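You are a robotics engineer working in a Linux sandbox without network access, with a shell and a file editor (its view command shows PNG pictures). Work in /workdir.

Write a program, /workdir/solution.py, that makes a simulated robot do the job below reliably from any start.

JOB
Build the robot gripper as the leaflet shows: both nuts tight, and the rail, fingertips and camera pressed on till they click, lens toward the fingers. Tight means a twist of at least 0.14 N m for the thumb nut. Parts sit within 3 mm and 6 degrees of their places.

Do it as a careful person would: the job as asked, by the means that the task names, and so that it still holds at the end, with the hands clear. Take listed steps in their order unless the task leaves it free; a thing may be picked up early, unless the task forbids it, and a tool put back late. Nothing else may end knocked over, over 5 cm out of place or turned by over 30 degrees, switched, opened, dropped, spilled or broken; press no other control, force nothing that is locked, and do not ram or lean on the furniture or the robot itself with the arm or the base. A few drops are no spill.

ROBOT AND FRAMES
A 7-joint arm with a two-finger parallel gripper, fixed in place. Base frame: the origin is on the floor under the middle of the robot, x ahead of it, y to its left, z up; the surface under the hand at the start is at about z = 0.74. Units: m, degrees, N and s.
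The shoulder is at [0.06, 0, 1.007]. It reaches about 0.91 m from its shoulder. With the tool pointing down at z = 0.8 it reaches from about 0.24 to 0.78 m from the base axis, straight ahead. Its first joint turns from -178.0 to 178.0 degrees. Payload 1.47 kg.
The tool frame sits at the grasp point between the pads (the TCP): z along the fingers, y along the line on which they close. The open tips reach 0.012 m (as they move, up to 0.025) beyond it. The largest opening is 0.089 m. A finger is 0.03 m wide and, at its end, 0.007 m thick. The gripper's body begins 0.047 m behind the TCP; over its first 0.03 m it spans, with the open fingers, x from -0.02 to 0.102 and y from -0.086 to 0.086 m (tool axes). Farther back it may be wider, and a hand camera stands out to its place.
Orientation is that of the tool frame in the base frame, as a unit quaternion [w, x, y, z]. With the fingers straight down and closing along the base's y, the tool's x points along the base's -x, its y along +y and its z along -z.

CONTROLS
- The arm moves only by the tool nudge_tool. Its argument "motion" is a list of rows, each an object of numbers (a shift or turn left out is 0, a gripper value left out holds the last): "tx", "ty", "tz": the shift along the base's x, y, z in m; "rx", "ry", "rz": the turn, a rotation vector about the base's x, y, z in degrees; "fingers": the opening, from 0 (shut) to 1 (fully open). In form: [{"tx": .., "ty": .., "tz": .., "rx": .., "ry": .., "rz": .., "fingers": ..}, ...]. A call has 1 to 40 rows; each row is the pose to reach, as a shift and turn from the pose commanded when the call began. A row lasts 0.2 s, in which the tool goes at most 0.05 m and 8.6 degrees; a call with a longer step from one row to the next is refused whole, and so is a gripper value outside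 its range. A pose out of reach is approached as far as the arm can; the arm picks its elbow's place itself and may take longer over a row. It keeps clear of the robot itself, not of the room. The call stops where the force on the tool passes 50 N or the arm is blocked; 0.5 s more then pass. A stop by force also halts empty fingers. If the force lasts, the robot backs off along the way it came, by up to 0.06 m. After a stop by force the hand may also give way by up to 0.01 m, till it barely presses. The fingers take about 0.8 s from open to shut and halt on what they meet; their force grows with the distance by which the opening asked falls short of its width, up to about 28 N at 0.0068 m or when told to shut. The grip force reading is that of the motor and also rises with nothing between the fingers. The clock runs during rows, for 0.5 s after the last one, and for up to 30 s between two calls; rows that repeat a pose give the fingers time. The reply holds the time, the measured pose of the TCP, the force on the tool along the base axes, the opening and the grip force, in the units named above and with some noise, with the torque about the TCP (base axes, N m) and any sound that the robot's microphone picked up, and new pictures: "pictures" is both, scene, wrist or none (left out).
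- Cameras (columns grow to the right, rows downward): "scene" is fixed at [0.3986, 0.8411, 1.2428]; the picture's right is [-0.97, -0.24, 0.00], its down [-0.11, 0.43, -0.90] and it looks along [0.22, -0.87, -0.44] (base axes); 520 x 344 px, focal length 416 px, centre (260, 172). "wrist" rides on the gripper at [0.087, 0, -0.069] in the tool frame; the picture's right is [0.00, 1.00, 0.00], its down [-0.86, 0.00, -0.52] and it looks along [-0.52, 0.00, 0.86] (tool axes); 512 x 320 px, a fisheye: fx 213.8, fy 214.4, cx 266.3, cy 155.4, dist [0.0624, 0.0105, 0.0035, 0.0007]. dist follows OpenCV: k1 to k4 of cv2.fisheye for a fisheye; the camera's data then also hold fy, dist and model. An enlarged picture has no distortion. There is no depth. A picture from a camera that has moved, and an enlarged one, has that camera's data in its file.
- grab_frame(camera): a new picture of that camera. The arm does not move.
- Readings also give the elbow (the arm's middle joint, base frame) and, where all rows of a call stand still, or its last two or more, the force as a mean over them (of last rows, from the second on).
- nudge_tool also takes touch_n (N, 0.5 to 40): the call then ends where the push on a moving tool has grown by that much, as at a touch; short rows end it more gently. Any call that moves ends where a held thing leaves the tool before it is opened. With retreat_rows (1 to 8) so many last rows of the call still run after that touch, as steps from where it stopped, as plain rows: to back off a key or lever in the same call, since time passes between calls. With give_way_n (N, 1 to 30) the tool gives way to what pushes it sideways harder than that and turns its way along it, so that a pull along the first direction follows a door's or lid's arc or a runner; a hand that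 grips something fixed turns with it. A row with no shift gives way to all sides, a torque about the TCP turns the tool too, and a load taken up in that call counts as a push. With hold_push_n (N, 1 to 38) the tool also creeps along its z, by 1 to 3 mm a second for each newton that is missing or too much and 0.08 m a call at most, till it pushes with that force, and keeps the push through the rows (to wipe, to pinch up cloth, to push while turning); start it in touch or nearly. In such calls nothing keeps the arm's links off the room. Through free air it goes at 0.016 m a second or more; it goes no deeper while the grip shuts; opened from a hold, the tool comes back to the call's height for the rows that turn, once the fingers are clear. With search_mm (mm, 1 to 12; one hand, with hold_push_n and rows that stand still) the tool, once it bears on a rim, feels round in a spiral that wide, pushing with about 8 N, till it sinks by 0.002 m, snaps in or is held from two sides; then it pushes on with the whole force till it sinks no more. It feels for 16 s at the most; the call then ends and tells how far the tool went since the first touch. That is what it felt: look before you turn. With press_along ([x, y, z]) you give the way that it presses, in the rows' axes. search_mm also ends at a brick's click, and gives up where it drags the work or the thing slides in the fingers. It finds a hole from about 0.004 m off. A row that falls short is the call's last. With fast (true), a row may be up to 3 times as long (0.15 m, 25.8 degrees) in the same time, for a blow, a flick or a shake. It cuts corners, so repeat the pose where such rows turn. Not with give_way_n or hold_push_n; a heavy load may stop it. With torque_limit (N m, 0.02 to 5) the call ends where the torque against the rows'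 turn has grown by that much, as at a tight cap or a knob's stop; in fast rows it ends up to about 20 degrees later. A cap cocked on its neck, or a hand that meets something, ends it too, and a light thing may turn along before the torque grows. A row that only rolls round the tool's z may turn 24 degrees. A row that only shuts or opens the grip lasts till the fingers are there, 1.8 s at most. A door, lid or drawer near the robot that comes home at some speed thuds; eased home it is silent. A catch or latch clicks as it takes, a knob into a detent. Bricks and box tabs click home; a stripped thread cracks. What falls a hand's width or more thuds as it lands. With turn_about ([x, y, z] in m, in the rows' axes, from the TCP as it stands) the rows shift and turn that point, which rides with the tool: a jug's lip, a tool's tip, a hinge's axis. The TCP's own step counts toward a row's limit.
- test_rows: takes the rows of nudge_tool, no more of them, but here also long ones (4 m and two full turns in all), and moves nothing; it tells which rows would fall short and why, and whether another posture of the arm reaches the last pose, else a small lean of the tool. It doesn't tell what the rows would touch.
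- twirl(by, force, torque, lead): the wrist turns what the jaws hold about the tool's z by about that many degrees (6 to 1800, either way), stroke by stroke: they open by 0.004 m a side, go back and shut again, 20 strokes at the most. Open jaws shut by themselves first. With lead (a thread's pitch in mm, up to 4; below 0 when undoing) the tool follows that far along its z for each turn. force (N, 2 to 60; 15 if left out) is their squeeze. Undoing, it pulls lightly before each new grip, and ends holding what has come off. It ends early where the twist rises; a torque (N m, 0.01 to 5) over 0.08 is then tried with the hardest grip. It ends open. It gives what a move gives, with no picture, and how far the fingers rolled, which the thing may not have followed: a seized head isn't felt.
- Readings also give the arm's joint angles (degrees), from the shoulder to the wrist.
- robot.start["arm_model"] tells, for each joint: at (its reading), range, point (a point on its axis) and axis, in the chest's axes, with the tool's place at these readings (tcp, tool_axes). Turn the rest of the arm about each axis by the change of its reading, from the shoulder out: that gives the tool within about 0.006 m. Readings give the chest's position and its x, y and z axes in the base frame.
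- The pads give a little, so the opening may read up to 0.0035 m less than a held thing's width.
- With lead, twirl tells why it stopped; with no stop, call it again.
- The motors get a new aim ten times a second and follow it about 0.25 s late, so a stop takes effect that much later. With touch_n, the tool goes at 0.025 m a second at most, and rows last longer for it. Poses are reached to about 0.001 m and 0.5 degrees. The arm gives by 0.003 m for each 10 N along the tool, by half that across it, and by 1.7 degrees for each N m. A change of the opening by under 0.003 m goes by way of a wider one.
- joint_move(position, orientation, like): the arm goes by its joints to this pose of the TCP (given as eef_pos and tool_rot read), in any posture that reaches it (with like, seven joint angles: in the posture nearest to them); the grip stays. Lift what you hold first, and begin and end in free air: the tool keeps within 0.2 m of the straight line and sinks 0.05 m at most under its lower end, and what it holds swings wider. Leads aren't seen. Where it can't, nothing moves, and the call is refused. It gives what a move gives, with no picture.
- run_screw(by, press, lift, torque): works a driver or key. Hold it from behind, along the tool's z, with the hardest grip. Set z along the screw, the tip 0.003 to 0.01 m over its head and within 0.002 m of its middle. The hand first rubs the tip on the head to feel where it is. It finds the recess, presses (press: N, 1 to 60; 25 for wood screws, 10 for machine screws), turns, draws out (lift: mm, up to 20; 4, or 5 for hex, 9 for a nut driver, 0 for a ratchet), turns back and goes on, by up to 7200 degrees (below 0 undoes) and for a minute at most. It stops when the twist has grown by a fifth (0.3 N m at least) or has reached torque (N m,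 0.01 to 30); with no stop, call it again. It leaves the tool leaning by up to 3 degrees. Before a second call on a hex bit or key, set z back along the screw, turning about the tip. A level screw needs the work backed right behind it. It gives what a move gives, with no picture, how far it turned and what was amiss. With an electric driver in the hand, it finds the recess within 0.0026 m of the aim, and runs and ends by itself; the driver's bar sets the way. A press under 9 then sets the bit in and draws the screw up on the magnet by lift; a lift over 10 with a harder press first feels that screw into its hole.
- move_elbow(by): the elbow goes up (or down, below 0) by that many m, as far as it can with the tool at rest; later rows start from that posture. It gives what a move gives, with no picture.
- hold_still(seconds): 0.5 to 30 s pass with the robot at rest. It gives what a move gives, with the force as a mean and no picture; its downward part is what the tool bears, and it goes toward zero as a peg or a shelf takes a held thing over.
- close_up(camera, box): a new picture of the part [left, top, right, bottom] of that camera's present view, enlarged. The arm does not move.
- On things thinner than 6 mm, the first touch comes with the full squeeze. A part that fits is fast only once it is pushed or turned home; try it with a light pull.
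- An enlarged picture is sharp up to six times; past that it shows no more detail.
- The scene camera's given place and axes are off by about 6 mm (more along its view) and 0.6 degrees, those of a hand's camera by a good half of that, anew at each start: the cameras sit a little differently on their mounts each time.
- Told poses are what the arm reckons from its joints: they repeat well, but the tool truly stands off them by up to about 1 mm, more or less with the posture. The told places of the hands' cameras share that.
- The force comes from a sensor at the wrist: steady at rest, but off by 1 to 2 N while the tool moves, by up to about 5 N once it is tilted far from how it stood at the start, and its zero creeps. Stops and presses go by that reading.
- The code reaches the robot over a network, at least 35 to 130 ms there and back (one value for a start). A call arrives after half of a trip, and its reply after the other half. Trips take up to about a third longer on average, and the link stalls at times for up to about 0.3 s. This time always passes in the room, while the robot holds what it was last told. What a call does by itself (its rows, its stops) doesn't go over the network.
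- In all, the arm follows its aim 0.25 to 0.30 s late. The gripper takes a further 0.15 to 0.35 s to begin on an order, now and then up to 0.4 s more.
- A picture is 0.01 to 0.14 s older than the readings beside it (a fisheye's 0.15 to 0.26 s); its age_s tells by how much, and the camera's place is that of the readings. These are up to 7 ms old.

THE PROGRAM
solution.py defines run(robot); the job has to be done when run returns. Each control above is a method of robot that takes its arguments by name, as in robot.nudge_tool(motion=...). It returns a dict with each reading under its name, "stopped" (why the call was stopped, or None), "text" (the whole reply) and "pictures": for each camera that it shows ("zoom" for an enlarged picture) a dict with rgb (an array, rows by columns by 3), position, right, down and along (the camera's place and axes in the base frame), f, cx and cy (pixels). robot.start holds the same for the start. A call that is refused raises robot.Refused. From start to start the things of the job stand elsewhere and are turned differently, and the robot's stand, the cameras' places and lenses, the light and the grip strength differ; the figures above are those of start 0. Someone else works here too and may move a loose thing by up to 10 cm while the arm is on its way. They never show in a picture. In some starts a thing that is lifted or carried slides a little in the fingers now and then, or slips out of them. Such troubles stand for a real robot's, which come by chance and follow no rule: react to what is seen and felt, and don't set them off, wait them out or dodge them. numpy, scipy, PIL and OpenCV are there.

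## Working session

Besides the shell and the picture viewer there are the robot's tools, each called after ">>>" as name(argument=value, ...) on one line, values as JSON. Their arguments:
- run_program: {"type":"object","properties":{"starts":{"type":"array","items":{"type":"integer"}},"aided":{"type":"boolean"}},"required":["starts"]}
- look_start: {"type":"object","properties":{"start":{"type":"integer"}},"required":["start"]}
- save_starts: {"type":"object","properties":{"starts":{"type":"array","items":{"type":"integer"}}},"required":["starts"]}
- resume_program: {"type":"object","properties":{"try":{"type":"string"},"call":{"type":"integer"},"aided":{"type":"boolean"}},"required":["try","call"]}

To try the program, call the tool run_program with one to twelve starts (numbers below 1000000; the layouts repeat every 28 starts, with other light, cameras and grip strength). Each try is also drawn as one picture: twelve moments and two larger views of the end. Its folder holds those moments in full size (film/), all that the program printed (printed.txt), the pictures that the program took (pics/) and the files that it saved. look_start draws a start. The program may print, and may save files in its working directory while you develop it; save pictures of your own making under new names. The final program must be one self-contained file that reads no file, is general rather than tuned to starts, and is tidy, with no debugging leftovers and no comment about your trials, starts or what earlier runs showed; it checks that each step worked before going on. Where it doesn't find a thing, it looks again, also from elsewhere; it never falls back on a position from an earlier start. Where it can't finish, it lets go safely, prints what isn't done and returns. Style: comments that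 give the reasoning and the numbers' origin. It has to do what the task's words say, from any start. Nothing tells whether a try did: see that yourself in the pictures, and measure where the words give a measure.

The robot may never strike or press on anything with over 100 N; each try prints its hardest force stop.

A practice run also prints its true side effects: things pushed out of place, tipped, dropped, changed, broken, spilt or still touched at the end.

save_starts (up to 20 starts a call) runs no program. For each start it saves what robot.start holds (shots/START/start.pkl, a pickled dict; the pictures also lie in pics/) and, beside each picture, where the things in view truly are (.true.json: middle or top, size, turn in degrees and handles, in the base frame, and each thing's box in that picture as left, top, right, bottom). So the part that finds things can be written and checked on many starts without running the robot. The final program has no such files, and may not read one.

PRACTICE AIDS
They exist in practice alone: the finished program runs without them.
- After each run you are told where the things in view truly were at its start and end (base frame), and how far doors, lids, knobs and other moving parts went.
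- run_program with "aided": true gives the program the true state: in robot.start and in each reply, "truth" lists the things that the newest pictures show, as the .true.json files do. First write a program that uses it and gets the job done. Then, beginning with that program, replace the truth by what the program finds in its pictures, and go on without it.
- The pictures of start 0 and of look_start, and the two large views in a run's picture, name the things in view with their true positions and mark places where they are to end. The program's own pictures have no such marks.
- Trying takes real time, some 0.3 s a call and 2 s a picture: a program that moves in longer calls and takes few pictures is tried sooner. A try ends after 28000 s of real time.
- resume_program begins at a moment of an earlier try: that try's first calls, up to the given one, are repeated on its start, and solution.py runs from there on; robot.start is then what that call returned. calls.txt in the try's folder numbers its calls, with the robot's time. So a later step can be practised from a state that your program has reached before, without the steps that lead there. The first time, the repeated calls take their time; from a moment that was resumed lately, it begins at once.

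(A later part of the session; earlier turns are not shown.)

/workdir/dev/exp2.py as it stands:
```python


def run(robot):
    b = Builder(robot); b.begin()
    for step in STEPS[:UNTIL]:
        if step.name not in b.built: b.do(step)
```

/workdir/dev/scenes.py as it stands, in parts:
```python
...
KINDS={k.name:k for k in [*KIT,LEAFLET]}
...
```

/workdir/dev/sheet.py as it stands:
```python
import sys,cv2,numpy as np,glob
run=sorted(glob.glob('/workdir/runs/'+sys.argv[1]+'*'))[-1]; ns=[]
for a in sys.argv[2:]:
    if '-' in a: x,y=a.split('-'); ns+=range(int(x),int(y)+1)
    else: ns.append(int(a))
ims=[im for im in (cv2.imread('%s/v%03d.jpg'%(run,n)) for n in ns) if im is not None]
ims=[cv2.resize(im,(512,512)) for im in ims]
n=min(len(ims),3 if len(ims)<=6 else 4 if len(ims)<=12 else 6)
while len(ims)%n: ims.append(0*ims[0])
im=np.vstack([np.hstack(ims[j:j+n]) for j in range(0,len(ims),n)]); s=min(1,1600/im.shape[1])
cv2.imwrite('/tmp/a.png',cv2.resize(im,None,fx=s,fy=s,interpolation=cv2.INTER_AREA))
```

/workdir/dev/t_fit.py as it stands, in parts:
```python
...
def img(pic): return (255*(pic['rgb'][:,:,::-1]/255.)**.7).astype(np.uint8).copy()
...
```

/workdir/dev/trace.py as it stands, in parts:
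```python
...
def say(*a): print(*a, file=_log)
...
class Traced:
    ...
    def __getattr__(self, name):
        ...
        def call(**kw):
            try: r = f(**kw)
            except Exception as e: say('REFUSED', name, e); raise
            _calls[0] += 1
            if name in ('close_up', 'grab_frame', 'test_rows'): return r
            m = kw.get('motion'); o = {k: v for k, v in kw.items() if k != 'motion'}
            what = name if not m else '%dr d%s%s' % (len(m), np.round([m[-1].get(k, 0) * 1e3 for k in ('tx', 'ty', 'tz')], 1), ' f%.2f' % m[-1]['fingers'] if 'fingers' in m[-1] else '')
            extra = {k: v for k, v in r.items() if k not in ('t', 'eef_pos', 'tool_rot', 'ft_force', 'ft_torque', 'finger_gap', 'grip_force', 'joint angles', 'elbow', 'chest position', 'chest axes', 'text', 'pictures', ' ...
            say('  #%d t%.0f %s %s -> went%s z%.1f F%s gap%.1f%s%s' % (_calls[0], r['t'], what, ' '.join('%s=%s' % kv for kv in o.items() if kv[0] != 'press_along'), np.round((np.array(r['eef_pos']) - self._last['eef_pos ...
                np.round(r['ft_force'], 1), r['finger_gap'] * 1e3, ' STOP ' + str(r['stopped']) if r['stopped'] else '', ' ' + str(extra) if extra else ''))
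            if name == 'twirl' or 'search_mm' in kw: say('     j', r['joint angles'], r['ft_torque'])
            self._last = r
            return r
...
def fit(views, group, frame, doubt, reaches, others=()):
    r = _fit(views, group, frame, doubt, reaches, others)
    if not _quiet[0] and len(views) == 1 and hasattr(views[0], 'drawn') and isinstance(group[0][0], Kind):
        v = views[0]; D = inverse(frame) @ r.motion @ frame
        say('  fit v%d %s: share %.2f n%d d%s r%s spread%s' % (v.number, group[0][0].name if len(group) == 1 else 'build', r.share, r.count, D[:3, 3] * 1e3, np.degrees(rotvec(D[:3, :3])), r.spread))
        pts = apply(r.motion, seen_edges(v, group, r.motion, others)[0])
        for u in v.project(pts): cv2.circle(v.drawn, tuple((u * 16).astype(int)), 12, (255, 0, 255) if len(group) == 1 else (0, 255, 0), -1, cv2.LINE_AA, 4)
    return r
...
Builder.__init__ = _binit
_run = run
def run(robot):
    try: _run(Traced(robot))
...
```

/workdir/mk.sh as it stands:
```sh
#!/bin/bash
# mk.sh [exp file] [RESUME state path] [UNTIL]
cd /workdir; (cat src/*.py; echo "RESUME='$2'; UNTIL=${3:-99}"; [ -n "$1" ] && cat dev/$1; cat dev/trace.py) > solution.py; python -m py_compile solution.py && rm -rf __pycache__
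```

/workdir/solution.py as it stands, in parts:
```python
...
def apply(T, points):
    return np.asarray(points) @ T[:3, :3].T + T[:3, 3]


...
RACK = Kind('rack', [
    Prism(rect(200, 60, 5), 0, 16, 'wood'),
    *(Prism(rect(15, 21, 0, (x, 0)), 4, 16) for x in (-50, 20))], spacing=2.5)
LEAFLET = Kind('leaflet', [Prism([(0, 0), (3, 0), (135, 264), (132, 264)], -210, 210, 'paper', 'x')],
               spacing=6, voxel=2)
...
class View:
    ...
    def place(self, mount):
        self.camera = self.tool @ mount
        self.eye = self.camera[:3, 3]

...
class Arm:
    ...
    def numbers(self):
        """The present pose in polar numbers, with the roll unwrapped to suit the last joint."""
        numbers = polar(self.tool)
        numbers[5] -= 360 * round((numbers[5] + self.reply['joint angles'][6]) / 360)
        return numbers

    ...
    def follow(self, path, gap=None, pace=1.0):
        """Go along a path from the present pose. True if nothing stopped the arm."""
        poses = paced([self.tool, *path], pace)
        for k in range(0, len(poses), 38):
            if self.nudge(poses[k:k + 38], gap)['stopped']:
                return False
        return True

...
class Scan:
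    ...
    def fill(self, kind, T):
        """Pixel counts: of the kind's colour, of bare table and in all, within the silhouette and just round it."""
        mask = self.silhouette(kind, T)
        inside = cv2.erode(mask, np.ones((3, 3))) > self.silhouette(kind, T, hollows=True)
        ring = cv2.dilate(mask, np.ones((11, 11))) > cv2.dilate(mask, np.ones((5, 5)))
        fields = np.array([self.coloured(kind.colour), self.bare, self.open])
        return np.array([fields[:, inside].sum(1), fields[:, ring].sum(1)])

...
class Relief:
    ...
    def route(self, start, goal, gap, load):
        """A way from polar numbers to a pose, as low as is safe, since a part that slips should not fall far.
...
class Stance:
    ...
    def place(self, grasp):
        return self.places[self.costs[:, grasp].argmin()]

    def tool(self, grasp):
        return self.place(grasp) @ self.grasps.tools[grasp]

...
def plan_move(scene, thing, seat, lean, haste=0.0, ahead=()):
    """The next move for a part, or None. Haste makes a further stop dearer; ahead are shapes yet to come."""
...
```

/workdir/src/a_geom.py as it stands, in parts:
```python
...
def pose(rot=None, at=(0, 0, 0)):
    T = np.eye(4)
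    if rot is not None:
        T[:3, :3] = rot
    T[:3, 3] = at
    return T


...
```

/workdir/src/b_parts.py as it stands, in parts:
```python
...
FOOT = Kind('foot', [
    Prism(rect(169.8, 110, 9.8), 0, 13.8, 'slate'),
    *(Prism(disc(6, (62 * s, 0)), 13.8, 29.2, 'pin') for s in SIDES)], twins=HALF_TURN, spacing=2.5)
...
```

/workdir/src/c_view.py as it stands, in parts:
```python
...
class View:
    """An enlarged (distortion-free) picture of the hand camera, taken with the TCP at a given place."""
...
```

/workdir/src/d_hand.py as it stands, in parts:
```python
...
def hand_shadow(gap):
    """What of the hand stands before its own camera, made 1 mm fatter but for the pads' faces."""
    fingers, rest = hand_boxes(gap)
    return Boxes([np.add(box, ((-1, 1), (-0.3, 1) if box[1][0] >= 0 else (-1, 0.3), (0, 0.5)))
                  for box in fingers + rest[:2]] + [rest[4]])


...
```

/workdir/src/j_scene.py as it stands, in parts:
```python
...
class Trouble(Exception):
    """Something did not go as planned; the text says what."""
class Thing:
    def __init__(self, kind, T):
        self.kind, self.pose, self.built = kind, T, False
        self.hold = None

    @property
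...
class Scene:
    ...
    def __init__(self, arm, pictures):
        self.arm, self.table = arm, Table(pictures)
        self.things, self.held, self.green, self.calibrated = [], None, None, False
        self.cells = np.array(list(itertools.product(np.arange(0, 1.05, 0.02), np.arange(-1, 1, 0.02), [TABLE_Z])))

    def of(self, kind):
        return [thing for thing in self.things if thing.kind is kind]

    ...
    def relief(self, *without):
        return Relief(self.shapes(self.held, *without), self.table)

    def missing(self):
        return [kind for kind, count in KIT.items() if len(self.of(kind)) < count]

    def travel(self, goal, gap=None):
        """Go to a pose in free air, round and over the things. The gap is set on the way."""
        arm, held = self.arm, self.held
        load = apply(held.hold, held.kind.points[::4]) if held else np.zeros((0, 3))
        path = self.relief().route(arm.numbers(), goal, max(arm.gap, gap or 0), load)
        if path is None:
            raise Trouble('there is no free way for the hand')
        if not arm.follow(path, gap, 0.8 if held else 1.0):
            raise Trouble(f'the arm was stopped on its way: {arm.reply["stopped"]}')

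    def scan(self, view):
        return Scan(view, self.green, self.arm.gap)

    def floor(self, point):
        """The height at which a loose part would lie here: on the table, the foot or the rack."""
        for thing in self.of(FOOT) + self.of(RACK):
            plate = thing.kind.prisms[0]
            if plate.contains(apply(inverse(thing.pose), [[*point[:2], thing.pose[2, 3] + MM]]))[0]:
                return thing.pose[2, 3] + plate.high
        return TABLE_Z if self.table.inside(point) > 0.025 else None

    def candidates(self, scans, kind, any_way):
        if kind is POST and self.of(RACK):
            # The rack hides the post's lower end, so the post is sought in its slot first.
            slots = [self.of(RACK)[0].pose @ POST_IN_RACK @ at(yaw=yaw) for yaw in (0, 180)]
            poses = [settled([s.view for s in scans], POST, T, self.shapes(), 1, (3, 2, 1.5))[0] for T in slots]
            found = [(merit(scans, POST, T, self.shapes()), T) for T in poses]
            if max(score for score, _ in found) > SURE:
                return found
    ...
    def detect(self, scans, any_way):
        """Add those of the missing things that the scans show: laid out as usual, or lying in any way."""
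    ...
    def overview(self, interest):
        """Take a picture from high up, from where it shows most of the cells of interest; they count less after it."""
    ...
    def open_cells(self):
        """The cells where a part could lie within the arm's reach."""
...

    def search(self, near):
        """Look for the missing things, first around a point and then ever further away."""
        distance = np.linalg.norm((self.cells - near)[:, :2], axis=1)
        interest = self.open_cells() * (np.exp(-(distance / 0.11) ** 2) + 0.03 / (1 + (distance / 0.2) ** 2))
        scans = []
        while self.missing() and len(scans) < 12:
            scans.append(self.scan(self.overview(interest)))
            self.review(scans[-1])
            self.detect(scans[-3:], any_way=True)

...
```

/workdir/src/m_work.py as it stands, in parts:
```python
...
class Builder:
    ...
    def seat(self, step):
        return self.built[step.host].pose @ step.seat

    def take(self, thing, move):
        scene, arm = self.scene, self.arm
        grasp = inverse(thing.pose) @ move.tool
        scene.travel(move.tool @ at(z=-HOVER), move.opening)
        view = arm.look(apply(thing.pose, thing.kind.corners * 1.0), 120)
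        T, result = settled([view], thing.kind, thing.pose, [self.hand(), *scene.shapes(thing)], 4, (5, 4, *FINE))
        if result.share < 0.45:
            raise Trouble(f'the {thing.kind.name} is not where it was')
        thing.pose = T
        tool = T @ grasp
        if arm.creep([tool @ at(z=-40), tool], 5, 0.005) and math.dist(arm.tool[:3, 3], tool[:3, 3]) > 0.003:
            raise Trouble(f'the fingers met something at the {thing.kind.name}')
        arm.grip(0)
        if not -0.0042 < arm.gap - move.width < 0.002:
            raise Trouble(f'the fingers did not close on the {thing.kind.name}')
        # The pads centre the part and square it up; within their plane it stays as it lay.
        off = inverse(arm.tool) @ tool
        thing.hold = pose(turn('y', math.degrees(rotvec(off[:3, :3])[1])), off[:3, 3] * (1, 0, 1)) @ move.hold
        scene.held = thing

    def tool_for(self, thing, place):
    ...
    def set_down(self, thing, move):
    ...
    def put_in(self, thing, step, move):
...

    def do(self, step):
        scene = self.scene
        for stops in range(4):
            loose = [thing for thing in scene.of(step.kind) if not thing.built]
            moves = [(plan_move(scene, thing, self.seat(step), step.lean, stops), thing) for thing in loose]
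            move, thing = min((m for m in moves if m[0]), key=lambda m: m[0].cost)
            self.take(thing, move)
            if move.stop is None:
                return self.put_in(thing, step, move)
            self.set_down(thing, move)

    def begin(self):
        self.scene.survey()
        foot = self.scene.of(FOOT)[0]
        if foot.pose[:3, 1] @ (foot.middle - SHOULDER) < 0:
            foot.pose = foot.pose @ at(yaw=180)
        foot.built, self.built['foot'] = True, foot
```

>>> run_program(starts=[2])

```text
start 2: the program crashed; ended at 75 s after 33 calls; force stops 0; side effects: none; picture: runs/013_start2/film.png
truly, at the start (base frame, m): mounting foot middle [0.606, 0.104, 0.755], turned -92.0 degrees; palm housing middle [0.551, 0.345, 0.758], turned -86.0 degrees; servo motor middle [0.708, 0.244, 0.767], turned -69.0 degrees; servo crank middle [0.628, 0.454, 0.75], turned 82.0 degrees; finger slider middle [0.58, -0.079, 0.754], turned 102.0 degrees; drive link middle [0.723, 0.175, 0.744], turned 177.0 degrees; gripper finger middle [0.466, 0.143, 0.75], turned 2.0 degrees; finger slider middle [0.635, -0.203, 0.754], turned -93.0 degrees; drive link middle [0.581, -0.254, 0.744], turned 77.0 degrees; gripper finger middle [0.462, -0.125, 0.75], turned -86.0 degrees; camera post middle [0.738, -0.121, 0.791], turned -91.0 degrees; thumb nut middle [0.491, 0.225, 0.747], turned 154.0 degrees; thumb nut middle [0.65, 0.228, 0.747], turned -169.0 degrees; slide rail middle [0.792, 0.343, 0.748], turned -173.0 degrees; rubber fingertip middle [0.463, -0.185, 0.756], turned 175.0 degrees; rubber fingertip middle [0.735, -0.215, 0.756], turned -23.0 degrees
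truly, at the end (base frame, m): mounting foot middle [0.606, 0.104, 0.755], turned -92.0 degrees; palm housing middle [0.622, 0.104, 0.774], turned -92.0 degrees; servo motor middle [0.708, 0.244, 0.767], turned -69.0 degrees; servo crank middle [0.628, 0.454, 0.75], turned 82.0 degrees; finger slider middle [0.58, -0.079, 0.754], turned 102.0 degrees; drive link middle [0.723, 0.175, 0.744], turned 177.0 degrees; gripper finger middle [0.466, 0.143, 0.75], turned 2.0 degrees; finger slider middle [0.635, -0.203, 0.754], turned -93.0 degrees; drive link middle [0.581, -0.254, 0.744], turned 77.0 degrees; gripper finger middle [0.462, -0.125, 0.75], turned -86.0 degrees; camera post middle [0.738, -0.121, 0.791], turned -91.0 degrees; thumb nut middle [0.504, 0.168, 0.747], turned 12.0 degrees; thumb nut middle [0.65, 0.228, 0.747], turned -169.0 degrees; slide rail middle [0.792, 0.343, 0.748], turned -173.0 degrees; rubber fingertip middle [0.463, -0.185, 0.756], turned 175.0 degrees; rubber fingertip middle [0.735, -0.215, 0.756], turned -23.0 degrees
Traceback (most recent call last):
  File "solution.py", line 1777, in run
    try: _run(Traced(robot))
         ~~~~^^^^^^^^^^^^^^^
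  File "solution.py", line 1677, in run
    if step.name not in b.built: b.do(step)
                                 ~~~~^^^^^^
  File "solution.py", line 1756, in g
    return f(self, *a, **k)
  File "solution.py", line 1662, in do
    return self.put_in(thing, step, move)
           ~~~~~~~~~~~^^^^^^^^^^^^^^^^^^^
  File "solution.py", line 1756, in g
    return f(self, *a, **k)
  File "solution.py", line 1625, in put_in
    scene.travel(raised(self.tool_for(thing, self.seat(step)), step.depth + 8))
    ~~~~~~~~~~~~^^^^^^^^^^^^^^^^^^^^^^^^^^^^^^^^^^^^^^^^^^^^^^^^^^^^^^^^^^^^^^^
  File "solution.py", line 1316, in travel
    raise Trouble(f'the arm was stopped on its way: {arm.reply["stopped"]}')
<run_path>.Trouble: the arm was stopped on its way: stopped in row 9: the held thing left the tool; the commanded pose is now the measured one
```

```bash
cd /workdir; cat runs/013_start2/trace.txt | grep -v '^  File\|^    ' | cut -c1-230; python dev/sheet.py 013_start2 10-13
```

```text
  #1 t5 23r d[  29.9  -32.2 -100.5] f1.00  -> went[  29.8  -32.7 -100.4] z978.1 F[-0.2  0.1 -0.1] gap88.9 {"joints allow a turn about the tool's z of": [220.0, -220.0]}
  #5 t8 9r d[163.4 228.8  -0.1] f1.00  -> went[163.8 229.6   0.3] z978.4 F[ 0.2 -0.2 -0.2] gap88.9 {"joints allow a turn about the tool's z of": [170.0, -170.0]}
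  #7 t11 9r d[-102.4  265.    -0.4] f1.00  -> went[-103.1  264.8   -0.9] z977.5 F[-0.1 -0.1 -0.1] gap88.9 {"joints allow a turn about the tool's z of": [170.0, -170.0]}
  #9 t15 16r d[ 192.9 -530.1    0.5] f1.00  -> went[ 193.  -530.9    0.5] z978.0 F[-0.1  0.1 -0.4] gap88.9 {"joints allow a turn about the tool's z of": [200.0, -180.0]}
  #11 t18 13r d[-343.9  270.2    0. ] f1.00  -> went[-343.9  271.    -0.1] z977.9 F[ 0.3 -0.3 -0.2] gap88.9 {"joints allow a turn about the tool's z of": [150.0, -230.0]}
  #13 t22 11r d[318.7 209.3   0.1] f1.00  -> went[319.1 209.2   0.1] z978.0 F[-0.3  0.2 -0.1] gap88.9 {"joints allow a turn about the tool's z of": [200.0, -200.0]}
  #15 t24 10r d[-331.5   39.7    0. ] f1.00  -> went[-331.8   39.8    0.5] z978.5 F[-0.2  0.2 -0.2] gap88.9 {"joints allow a turn about the tool's z of": [210.0, -220.0]}
== housing (call 16)
 take housing cost0.2 w50 lean0 tcp[-0.   -0.   46.55]
  #17 t43 9r d[ 193.2   30.5 -138. ] f0.66  -> went[ 193.4   30.2 -137.9] z840.6 F[-0.1 -0.1  0. ] gap58.7 {"joints allow a turn about the tool's z of": [170.0, -240.0]}
  fit v10 housing: share 0.95 n454 d[1.25 0.28 0.37] r[0.03 0.06 0.04] spread[0.06 0.03 0.11 0.04 0.05 0.04]
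  #19 t46 12r d[  1.1   0.6 -54.7] touch_n=5 -> went[  1.1   0.5 -54.7] z785.9 F[-0.3 -0.5  0.2] gap58.7 {"joints allow a turn about the tool's z of": [170.0, -240.0]}
  #20 t48 1r d[0. 0. 0.] f0.00  -> went[-0.1 -0.1  0. ] z785.9 F[-0.5  0.   1. ] gap49.9 {"joints allow a turn about the tool's z of": [170.0, -240.0]}
 put_in housing housing cost0.2 w50 lean0 tcp[-0.   -0.   46.55]
  #21 t51 10r d[  69.4 -239.5   39.3]  -> went[  69.4 -239.1   39.4] z825.3 F[-0.2  0.  -1.1] gap49.9 {"joints allow a turn about the tool's z of": [200.0, -220.0]}
  fit v11 housing: share 0.97 n402 d[0.25 0.09 0.02] r[ 0.17 -0.08  0.12] spread[0.06 0.03 0.08 0.06 0.1  0.05]
  fit v11 foot: share 0.95 n160 d[1.3 0.2 0.6] r[-0.    0.25 -0.11] spread[0.03 0.08 0.08 0.08 0.07 0.04]
  #23 t52 1r d[ 1.2 -0.1 -4.5]  -> went[ 1.2 -0.5 -5. ] z820.3 F[ 0.1  0.  -1.1] gap49.9 {"joints allow a turn about the tool's z of": [200.0, -220.0]}
  #24 t55 11r d[ -0.    0.4 -21.5] touch_n=5 -> went[  0.2   0.9 -18.4] z801.9 F[ 0.  -0.1  0.1] gap49.9 STOP stopped in row 11: the force on the tool changed by as much as was asked; the commanded pose now lies on the row's line,
  #25 t58 10r d[0. 0. 0.] hold_push_n=10 -> went[ 0.4 -0.2 -0.2] z801.7 F[-2.8 -0.4 10.1] gap49.9 {"joints allow a turn about the tool's z of": [200.0, -220.0]}
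  #26 t59 1r d[0. 0. 0.] f0.66  -> went[-0.2  0.  -0.1] z801.6 F[ 0.1 -0.1 -0.2] gap59.2 {"joints allow a turn about the tool's z of": [200.0, -220.0]}
  #27 t60 3r d[ 0.1 -0.  35. ]  -> went[-0.2 -0.2 30. ] z831.6 F[ 0.   0.1 -0.3] gap59.2 {"joints allow a turn about the tool's z of": [200.0, -220.0]}
  fit v12 build: share 0.86 n537 d[0.09 0.18 0.52] r[-0.03  0.    0.1 ] spread[0.06 0.04 0.1  0.05 0.07 0.04]
  fit v12 housing: share 0.95 n435 d[-0.26  0.27  0.7 ] r[-0.04  0.08  0.03] spread[0.04 0.07 0.1  0.11 0.07 0.05]
== first nut (call 28)
 take nut cost0.1 w22 lean0 tcp[-0.    0.   27.67]
  #29 t68 7r d[-116.8  121.6   -8.8] f0.35  -> went[-117.2  122.2   -9.1] z822.5 F[0.  0.1 0.2] gap30.4 {"joints allow a turn about the tool's z of": [220.0, -210.0]}
  fit v13 nut: share 0.80 n64 d[ 1.33 -0.53 -0.33] r[ 0.   -0.01 -4.83] spread[0.13 0.09 0.27 0.05 0.05 2.09]
  #31 t71 14r d[  1.7  -1.1 -55. ] touch_n=5 -> went[  2.1  -2.  -55.2] z767.3 F[-0.2  0.3 -0.3] gap30.4 {"joints allow a turn about the tool's z of": [210.0, -220.0]}
  #32 t72 1r d[0. 0. 0.] f0.00  -> went[-0.3  0.9 -0.3] z767.0 F[-0.3  0.3 -0.2] gap21.6 {"joints allow a turn about the tool's z of": [210.0, -220.0]}
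 put_in nut first nut cost0.1 w22 lean0 tcp[-0.    0.   27.67]
  #33 t75 10r d[ 113.6 -183.1   39.6]  -> went[ 103.9 -164.8   65.3] z832.3 F[-0.8 -2.3 -0.5] gap0.0 STOP stopped in row 9: the held thing left the tool; the commanded pose is now the measured one {"joints allow a turn about the t
Traceback (most recent call last):
<run_path>.Trouble: the arm was stopped on its way: stopped in row 9: the held thing left the tool; the commanded pose is now the measured one
```

View /tmp/a.png

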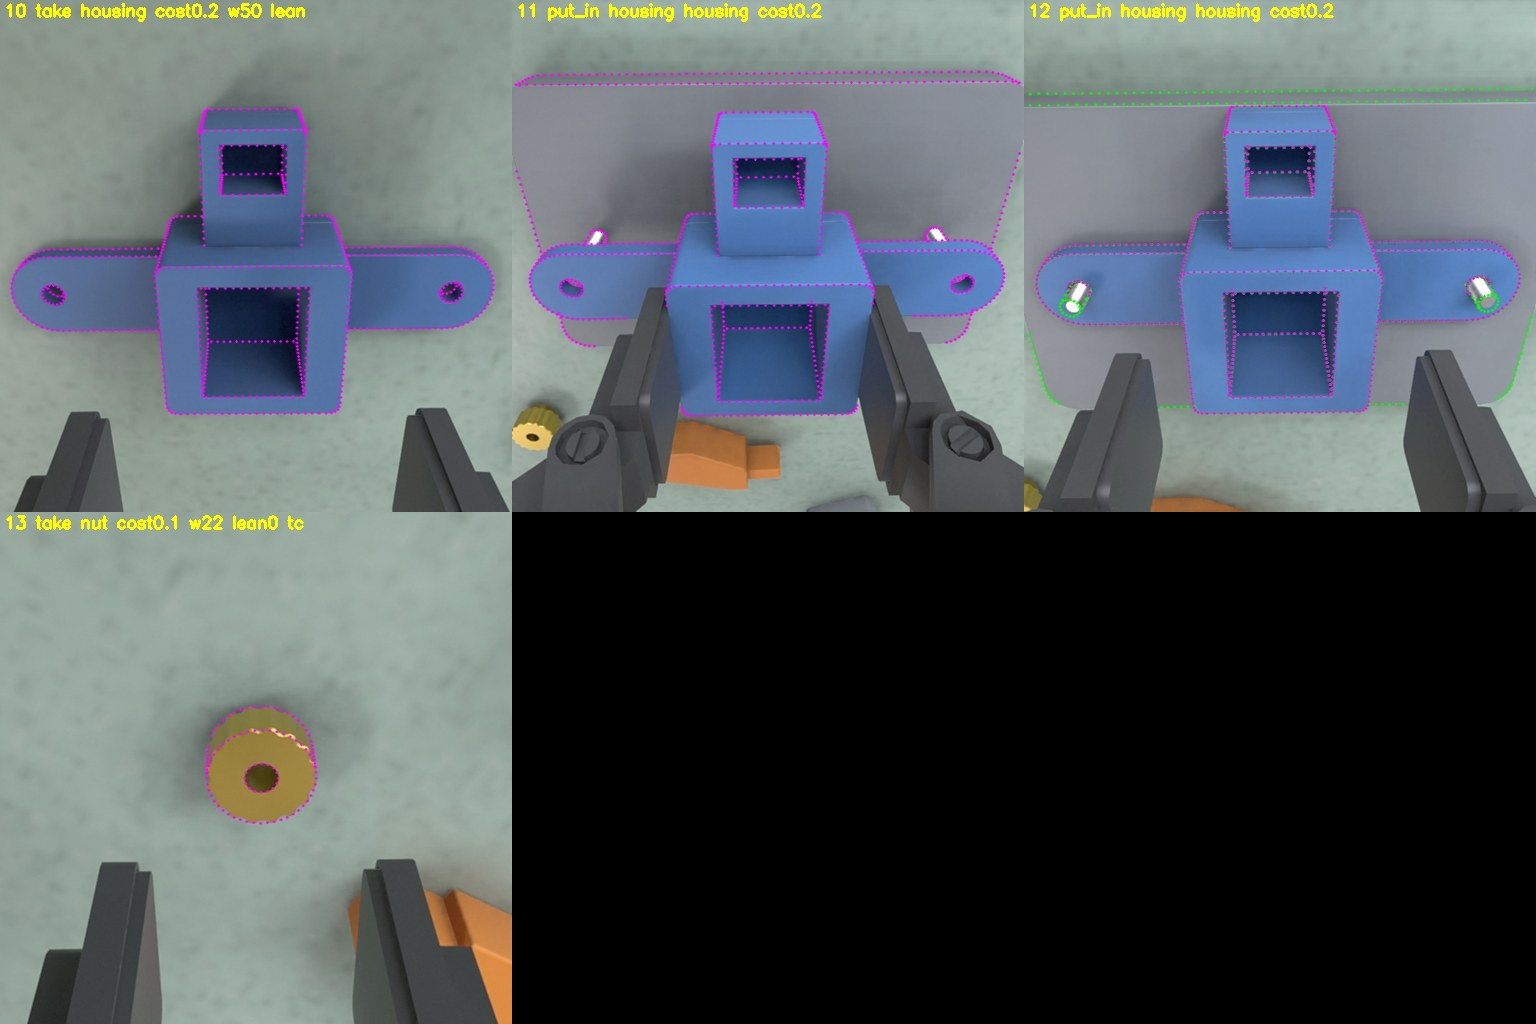

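```bash
cd /workdir; python - <<'EOF'
p='src/j_scene.py'; s=open(p).read()
old=s[s.index("    def travel(self"):s.index("    def scan(self")]
new='''    def travel(self, goal, gap=None):
        """Go to a pose in free air, round and over the things. The gap is set on the way."""
        arm, held = self.arm, self.held
        load = apply(held.hold, held.kind.points[::4]) if held else np.zeros((0, 3))
        path = self.relief().route(arm.numbers(), goal, max(arm.gap, gap or 0), load)
        if path is None:
            raise Trouble('there is no free way for the hand')
        arrived = arm.follow(path, gap, 0.8 if held else 1.0)
        if held:
            places = np.array([(T @ held.hold)[:3, 3] for T in path])
            self.check_hold(places[:np.linalg.norm(places - arm.tool[:3, 3], axis=1).argmin() + 1])
        if not arrived:
            raise Trouble(f'the arm was stopped on its way ({arm.reply["stopped"]})')

    def check_hold(self, trail=()):
        """Make sure that the held part is still there; if not, it lies somewhere along the trail."""
        held = self.held
        if self.arm.gap < held.width - 0.0045:
            self.lose(held, [*trail, (self.arm.tool @ held.hold)[:3, 3]])
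            raise Trouble(f'the {held.kind.name} left the fingers')

    def lose(self, thing, places):
        self.things.remove(thing)
        self.hints = np.vstack([self.hints, places])
        if thing is self.held:
            self.held = None

'''
s=s.replace(old,new)
s=s.replace("        self.hold = None\n","        self.hold = self.width = None\n")
s=s.replace('''        self.things, self.held, self.green, self.calibrated = [], None, None, False
''','''        self.things, self.held, self.green, self.calibrated = [], None, None, False
        # Where things were last known to be that are now missing.
        self.hints = np.zeros((0, 3))
''')
old=s[s.index("    def search(self"):]
new='''    def search(self):
        """Look for the missing things, first where they were last and then ever further away."""
        hints = self.hints if len(self.hints) else self.arm.tool[None, :3, 3]
        distance = np.linalg.norm(self.cells[:, None, :2] - hints[:, :2], axis=2).min(1)
        interest = self.open_cells() * (np.exp(-(distance / 0.09) ** 2) + 0.03 / (1 + (distance / 0.2) ** 2))
        scans = []
        while self.missing() and len(scans) < 12:
            scans.append(self.scan(self.overview(interest)))
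            self.review(scans[-1])
            self.detect(scans[-3:], any_way=True)
        self.hints = self.hints[:0]

    def review(self, scan):
        """Strike out loose things where the scan shows bare table in their place."""
        for thing in [t for t in self.things if not t.built and t.kind not in (RACK, LEAFLET) and t is not self.held]:
            _, bare, whole = scan.fill(thing.kind, thing.pose)[0]
            if whole > 60 and bare > 0.3 * whole:
                self.lose(thing, [thing.middle])
'''
s=s.replace(old,new)
open(p,'w').write(s)

p='src/m_work.py'; s=open(p).read()
s=s.replace('''            raise Trouble(f'the {thing.kind.name} is not where it was')
''','''            scene.lose(thing, [thing.middle])
            raise Trouble(f'the {thing.kind.name} is not where it was')
''')
s=s.replace("        scene.held = thing\n","        thing.width, scene.held = arm.gap, thing\n")
old=s[s.index("    def do(self"):s.index("    def begin(self")]
new='''    def do(self, step):
        scene, stops = self.scene, 0
        for _ in range(8):
            try:
                if scene.missing():
                    scene.search()
                loose = [thing for thing in scene.of(step.kind) if not thing.built]
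                moves = [(plan_move(scene, thing, self.seat(step), step.lean, stops), thing) for thing in loose]
                move, thing = min((m for m in moves if m[0]), key=lambda m: m[0].cost)
                self.take(thing, move)
                if move.stop is None:
                    return self.put_in(thing, step, move)
                self.set_down(thing, move)
                stops += 1
            except Trouble as trouble:
                print(f'{step.name}: {trouble}')
                if scene.held:
                    raise

'''
s=s.replace(old,new)
open(p,'w').write(s)
p='dev/trace.py'; s=open(p).read()
s=s.replace("'mean force', 'mean torque')}","'mean force', 'mean torque') and not k.startswith('joints allow')}")
s=s.replace("' STOP ' + str(r['stopped'])","' STOP ' + str(r['stopped']).split(';')[0].replace('stopped in ','').replace('the force on the tool changed by as much as was asked','touch')")
s=s.replace("_run = run\n","_print = print\ndef print(*a, **k):\n    _print(*a, **k)\n    if 'file' not in k: say('!!', *a)\n_run = run\n")
open(p,'w').write(s)
EOF
./mk.sh exp2.py runs/013_start2/state28.pkl 2; sed -i "s#RESUME='runs#RESUME='/workdir/runs#" solution.py; sed -i "s#RESUME='\$2'#RESUME='\${2:+/workdir/\$2}'#" mk.sh; head -40 runs/013_start2/calls.txt | cut -c1-100 | tail -15
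```

```text
19 46.4 s nudge_tool
20 48.2 s nudge_tool
21 50.8 s nudge_tool
22 50.9 s close_up
23 51.8 s nudge_tool
24 54.9 s nudge_tool
25 57.5 s nudge_tool
26 59.2 s nudge_tool
27 60.4 s nudge_tool
28 60.5 s close_up
29 67.7 s nudge_tool
30 67.8 s close_up
31 71.2 s nudge_tool
32 72.4 s nudge_tool
33 74.8 s nudge_tool
```

>>> resume_program(try="013_start2", call=28)

```text
start 2: the program ran to its end; ended at 269 s after 21 calls; force stops 0; side effects: none; picture: runs/014_start2/film.png
truly, at the start (base frame, m): mounting foot middle [0.606, 0.104, 0.755], turned -92.0 degrees; palm housing middle [0.551, 0.345, 0.758], turned -86.0 degrees; servo motor middle [0.708, 0.244, 0.767], turned -69.0 degrees; servo crank middle [0.628, 0.454, 0.75], turned 82.0 degrees; finger slider middle [0.58, -0.079, 0.754], turned 102.0 degrees; drive link middle [0.723, 0.175, 0.744], turned 177.0 degrees; gripper finger middle [0.466, 0.143, 0.75], turned 2.0 degrees; finger slider middle [0.635, -0.203, 0.754], turned -93.0 degrees; drive link middle [0.581, -0.254, 0.744], turned 77.0 degrees; gripper finger middle [0.462, -0.125, 0.75], turned -86.0 degrees; camera post middle [0.738, -0.121, 0.791], turned -91.0 degrees; thumb nut middle [0.491, 0.225, 0.747], turned 154.0 degrees; thumb nut middle [0.65, 0.228, 0.747], turned -169.0 degrees; slide rail middle [0.792, 0.343, 0.748], turned -173.0 degrees; rubber fingertip middle [0.463, -0.185, 0.756], turned 175.0 degrees; rubber fingertip middle [0.735, -0.215, 0.756], turned -23.0 degrees
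truly, at the end (base frame, m): mounting foot middle [0.606, 0.104, 0.755], turned -92.0 degrees; palm housing middle [0.622, 0.104, 0.774], turned -92.0 degrees; servo motor middle [0.708, 0.244, 0.767], turned -69.0 degrees; servo crank middle [0.628, 0.454, 0.75], turned 82.0 degrees; finger slider middle [0.58, -0.079, 0.754], turned 102.0 degrees; drive link middle [0.723, 0.175, 0.744], turned 177.0 degrees; gripper finger middle [0.466, 0.143, 0.75], turned 2.0 degrees; finger slider middle [0.635, -0.203, 0.754], turned -93.0 degrees; drive link middle [0.581, -0.254, 0.744], turned 77.0 degrees; gripper finger middle [0.462, -0.125, 0.75], turned -86.0 degrees; camera post middle [0.738, -0.121, 0.791], turned -91.0 degrees; thumb nut middle [0.529, 0.194, 0.751], turned -159.0 degrees; thumb nut middle [0.604, 0.042, 0.769], turned 46.0 degrees; slide rail middle [0.792, 0.343, 0.748], turned -173.0 degrees; rubber fingertip middle [0.463, -0.185, 0.756], turned 175.0 degrees; rubber fingertip middle [0.735, -0.215, 0.756], turned -23.0 degrees
first nut: the nut left the fingers
```

```bash
cd /workdir; cut -c1-330 runs/014_start2/trace.txt; python dev/sheet.py 014_start2 1-6
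```

```text
== first nut (call 28)
 take nut cost0.1 w22 lean0 tcp[-0.    0.   27.67]
  #29 t68 7r d[-116.7  121.7   -8.8] f0.35  -> went[-116.6  122.2   -9.1] z822.5 F[ 0.1 -0.1 -0.2] gap30.4
  fit v1 nut: share 0.79 n64 d[ 1.6  -0.23 -0.19] r[ 0.   -0.   -5.12] spread[0.13 0.09 0.27 0.05 0.05 2.12]
  #31 t71 14r d[  1.5  -0.7 -54.9] touch_n=5 -> went[  1.6  -1.2 -54.9] z767.6 F[ 0.   0.3 -0.4] gap30.4
  #32 t72 1r d[0. 0. 0.] f0.00  -> went[-0.1  0.  -0.2] z767.4 F[-0.2  0.2 -0.3] gap21.6
 put_in nut first nut cost0.1 w22 lean0 tcp[-0.    0.   27.67]
  #33 t75 10r d[ 113.2 -183.    39.5]  -> went[ 101.  -152.8   65.8] z833.2 F[-0.7 -0.8 -0.1] gap0.0 STOP row 9: the held thing left the tool {'stopped in row 9': 'the held thing left the tool; the commanded pose is now the measured one'}
!! first nut: the nut left the fingers
  #34 t77 8r d[-132.3   58.   144.8] f1.00  -> went[-133.    58.1  144.6] z977.8 F[ 0.1  0.3 -0.3] gap88.9
 take nut cost0.1 w22 lean0 tcp[-0.    0.   27.67]
  #36 t95 9r d[ 189.5   97.7 -156.1] f0.35  -> went[ 189.8   97.8 -155.9] z821.9 F[-0.3  0.3 -0.3] gap30.8
  fit v3 nut: share 0.89 n71 d[ 0.39 -0.44 -0.35] r[ 0.   -0.01 -1.24] spread[0.14 0.05 0.25 0.05 0.05 1.64]
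  #38 t98 12r d[  0.1  -0.5 -55.6] touch_n=5 -> went[  0.6  -0.9 -55.4] z766.5 F[-0.4  0.  -0.1] gap30.8
  #39 t99 1r d[0. 0. 0.] f0.00  -> went[0. 0. 0.] z766.5 F[-0.1  0.1 -0.1] gap22.0
 put_in nut first nut cost0.1 w22 lean0 tcp[-0.    0.   27.67]
  #40 t102 9r d[ -44.8 -184.8   40.8]  -> went[ -45.5 -185.1   40. ] z806.5 F[-0.3  0.1 -0.4] gap22.0
  fit v4 nut: share 0.92 n74 d[ 0.32  0.17 -0.09] r[0.15 0.68 0.02] spread[0.18 0.03 0.18 0.22 0.27 0.3 ]
  fit v4 build: share 0.97 n133 d[ 0.85  0.23 -0.01] r[-0.1   0.08 -0.3 ] spread[0.08 0.06 0.13 0.06 0.06 0.07]
  #42 t105 14r d[ 1.2  0.7 -4.3]  -> went[ 1.4  1.  -3.7] z802.8 F[-0.2  0.  -0.6] gap22.0
  #43 t107 9r d[ -0.2  -0.3 -16.6] touch_n=5 -> went[ 0.5  0.1 -6.2] z796.6 F[-0.3  0.3  0.1] gap22.0 STOP row 6: touch {'stopped in row 6': "the force on the tool changed by as much as was asked; the commanded pose now lies on the row's line, as far along as the tool got"}
  #44 t171 twirl by=1800 force=20 torque=0.2 lead=1.5 -> went[-1.1 -0.9 -6.2] z790.4 F[-0.1  0.4 -0.3] gap33.2 {'fingers rolled': 1160.0, 'strokes': 7}
     j [35.4, 33.5, -34.0, 108.5, 24.8, 46.1, 175.1] [-0.06, -0.02, 0.0]
  #45 t232 twirl by=1800 force=20 torque=0.2 lead=1.5 -> went[-0.7 -0.1 -2.8] z787.6 F[-0.1  0.6  0.1] gap32.3 {'fingers rolled': 900.0, 'strokes': 6}
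     j [35.5, 34.0, -34.3, 108.5, 26.2, 46.3, 174.5] [-0.09, -0.01, 0.0]
  #46 t266 twirl by=1800 force=20 torque=0.2 lead=1.5 -> went[ 0.3  0.  -0.8] z786.8 F[ 0.   0.4 -0.4] gap32.3 STOP the twist at the wrist rose to the torque asked for {'fingers rolled': 284.0, 'strokes': 4}
     j [14.4, 29.0, -10.7, 110.0, 7.5, 42.0, 59.3] [-0.07, 0.0, 0.0]
  #47 t267 1r d[0. 0. 0.] f0.35  -> went[0. 0. 0.] z786.8 F[ 0.1  0.4 -0.2] gap31.2
  #48 t268 3r d[ 0.1  0.1 35. ]  -> went[ 0.   0.4 35. ] z821.8 F[-0.2  0.3 -0.5] gap31.2
  fit v5 build: share 0.78 n233 d[-0.81 -0.01 -0.4 ] r[ 0.09 -0.01  0.12] spread[0.05 0.06 0.11 0.08 0.07 0.06]
  fit v5 nut: share 0.94 n73 d[-0.53 -1.85 -1.13] r[-0.61 -0.59  1.79] spread[0.21 0.15 0.3  0.37 0.35 1.43][ WARN:0@0.018] global loadsave.cpp:275 findDecoder imread_('/workdir/runs/014_start2/v006.jpg'): can't open/read file: check file path/integrity
```

View /tmp/a.png

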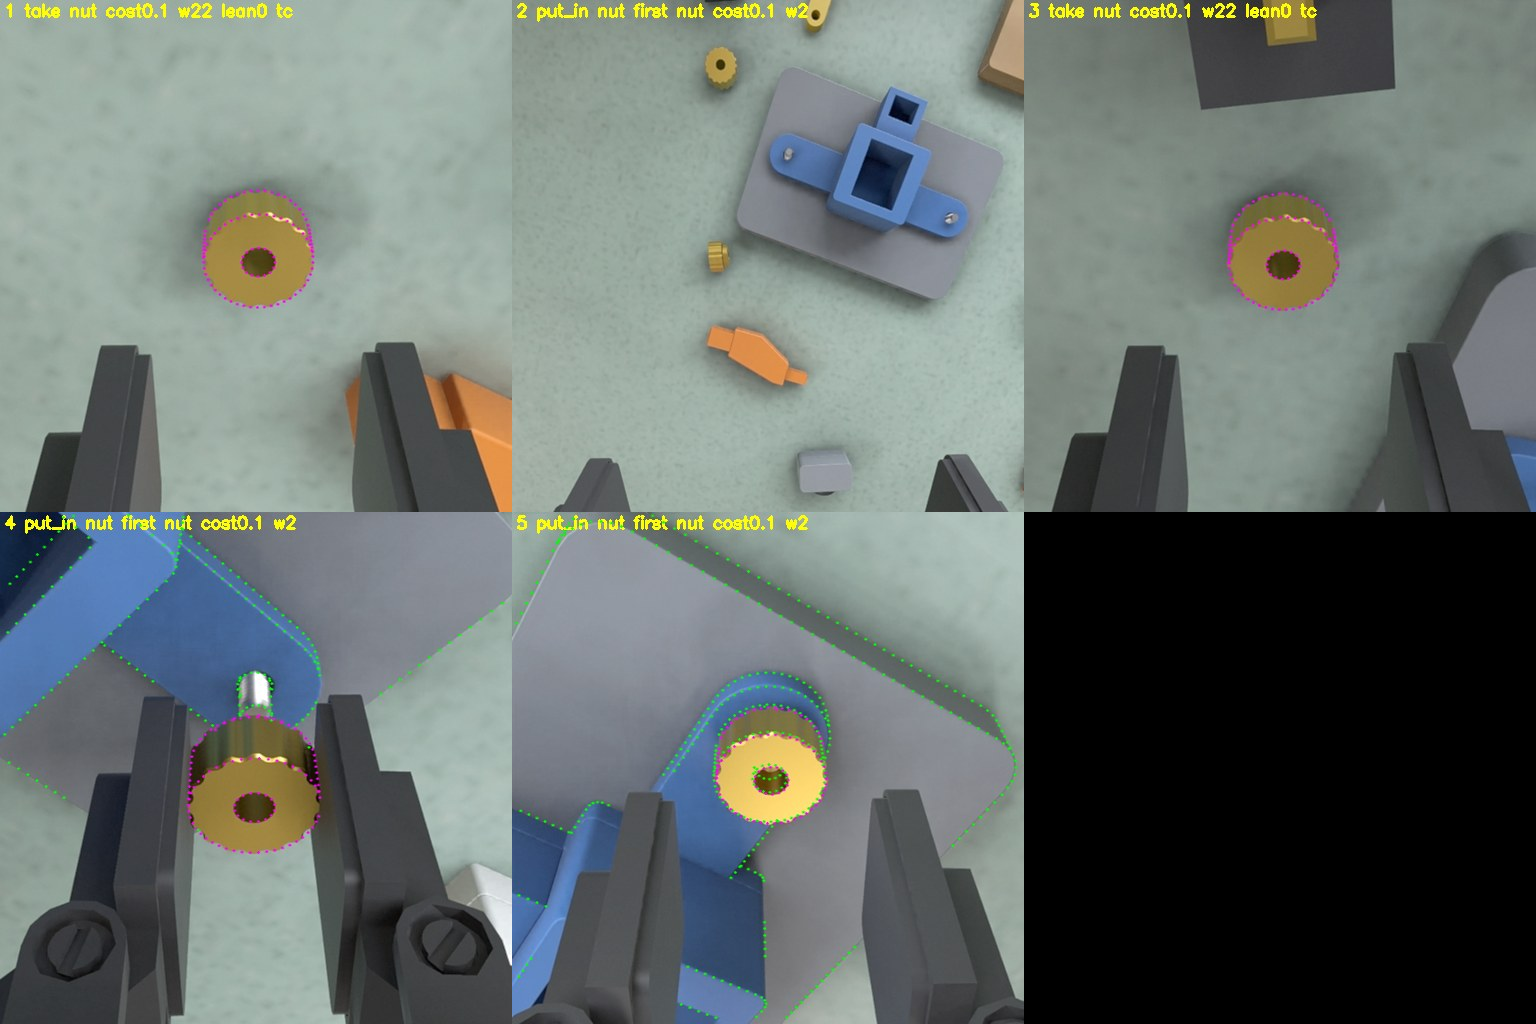

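```bash
cd /workdir/dev; cat > vlib.py <<'EOF'
from scenes import *
def vload(run,n):
    d=pickle.load(open(sorted(glob.glob(f'/workdir/runs/{run}*'))[-1]+'/v%03d.pkl'%n,'rb'))
    v=View(d['pic'],d['tcp'],d['mount']); v.gap=d['gap']; v.pic=d['pic']; v.stage=d['stage']; st=d['state']
    th=[]
    for t in st['things']:
        x=Thing(KINDS[t['kind']],t['pose']); vars(x).update(t,kind=x.kind); th.append(x)
    held=th[st['held']] if st['held'] is not None else None
    if held: held.pose=v.tool@held.hold
    v.things,v.held,v.built,v.green=th,held,{n:th[k] for n,k in st['built'].items()},st['green']
    v.hand=(hand_shadow(v.gap),v.tool)
    return v
EOF
cat > /tmp/t.py <<'EOF'
import sys; sys.path.insert(0,'/workdir/dev')
from vlib import *
for r,n in (('013',11),('013',12),('014',4),('014',5)):
    v=vload(r,n); f=v.built['foot']; print(r,n,f.pose[:3,3]*1e3)
    oth=[v.hand]+[(t.kind,t.pose) for t in v.things if t is not f]
    res=fit([v],[(FOOT,f.pose)],f.pose,(3,3,3,.05,.05,2),(3,2,1,.6,.5,.5,.5),oth); print('  free z',(res.motion@f.pose)[:3,3]*1e3,res.share)
v=vload('013',11); im=img(v.pic); 
cv2.imwrite('/tmp/a.png',np.vstack([cv2.resize(img(vload('014',5).pic)[0:200,100:500],None,fx=3,fy=3),cv2.resize(im[40:140,0:400],None,fx=3,fy=3)]))
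EOF
python /tmp/t.py; cat dims.py | head -50
```

```text
013 11 [604.54 103.36 740.8 ]
  free z [605.68 103.55 741.45] 0.8948598130841117
013 12 [605.77 103.56 741.4 ]
  free z [605.42 103.47 741.9 ] 0.8196897113801171
014 4 [605.87 103.73 741.92]
  free z [605.67 103.12 740.92] 0.9574468085106382
014 5 [607.01 103.92 741.81]
  free z [605.63 104.29 740.44] 0.8883499367081595
from t_fit import *
def allpts(prisms,counts=None,sp=2.0):
    out=[];cs=[];k=0
    for p in prisms:
        for (a,b,_,_),_ in p.edges():
            c=max(1,round(np.linalg.norm(b-a)/(sp*MM))) if counts is None else counts[k]; k+=1; cs.append(c)
            out.append(a+(b-a)*((np.arange(c)+.5)/c)[:,None])
    return np.vstack(out),cs
def fitdims(f,d,scenes,reaches,sp=2.0,voxel=.5):
    # scenes: list of [views,T,others]
    for reach in reaches:
        S=Solid(f(d),sp,voxel);p0,cs=allpts(S.prisms,None,sp);dp=np.array([((allpts(f({**d,k:d[k]+.002}),cs)[0]-p0)/.002)[S.kept] for k in d])
        n=len(d);N=n+3*len(scenes);H=np.eye(N)*.05;g=np.zeros(N);rs=[]
        for i,(V,T,oth) in enumerate(scenes):
            for v in V:
                X,t,_=seen_edges(v,[(S,T)],np.eye(4),[(hand_shadow(.089),v.tool),*oth])
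                if len(X)<5: continue
                loc=apply(inverse(T),X); ix=np.array([np.argmin(((S.points-q)**2).sum(1)) for q in loc])
                off,ac,w=match_edges(v,X,t,reach*MM);off=off/MM;w=w/(1+(off/(.4*reach))**2)**2
                J=np.zeros((len(X),N));J[:,:n]=np.einsum('kij,ij->ik',dp[:,ix]@T[:3,:3].T,ac)/MM
                J[:,n+3*i:n+3*i+2]=ac[:,:2];J[:,n+3*i+2]=np.cross(X-T[:3,3],ac)[:,2]/MM*np.pi/180
                H+=J.T@(J*w[:,None]);g+=J.T@(w*off);rs+=list(np.abs(off))
        x=np.linalg.solve(H,g)
        for k,dx in zip(d,x): d[k]+=dx
        for i,sc in enumerate(scenes): a=x[n+3*i:n+3*i+3]; sc[1]=twisted(sc[1],np.r_[a[:2]*MM,0,0,0,np.radians(a[2])],sc[1][:3,3])
    print({k:round(float(v),2) for k,v in d.items()},np.median(rs))
if __name__=='__main__':
    R=[];F=[];P=[]
    for s,(lx,ly,la) in zip((13,1,26,9),((-284,98,0),(-285,68,-2.6),(-248,74,7.2),(-153,64,0))):
        L,V=survey_log(s); k,T=[true_pose(t) for t in truth(s) if t['name']=='camera post'][0]; P.append(T)
        G=T.copy();G[2,3]=.74
        R.append([V,G@at(-72,0,0),[(POST,T)]]);F.append([V,G@at(lx,ly,0,la),[]])
    fitdims(lambda d:[Prism(rect(d['L'],d['W'],d['r']),0,d['h'],'wood'),*(Prism(rect(d['w'],d['d'],0,(d[x],0)),4,d['h']) for x in 'ab')],dict(L=200,W=60,r=4,h=20,w=15,d=21,a=-50,b=20),R,(4,4,3,3,2,2,1.5,1,1,1,1))
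    for sc,T in zip(R,P): print((inverse(sc[1])@T)[:3,3]/MM)
    fitdims(lambda d:[Prism([(0,0),(2,0),(d['y']+2,264),(d['y'],264)],-d['w'],d['w'],'paper','x')],dict(y=140,w=210),F,(6,5,4,3,3,2,2,1.5,1.5),6,2)
    for sc in F: print(sc[1][:3,3],heading(sc[1][:3,0]))
```

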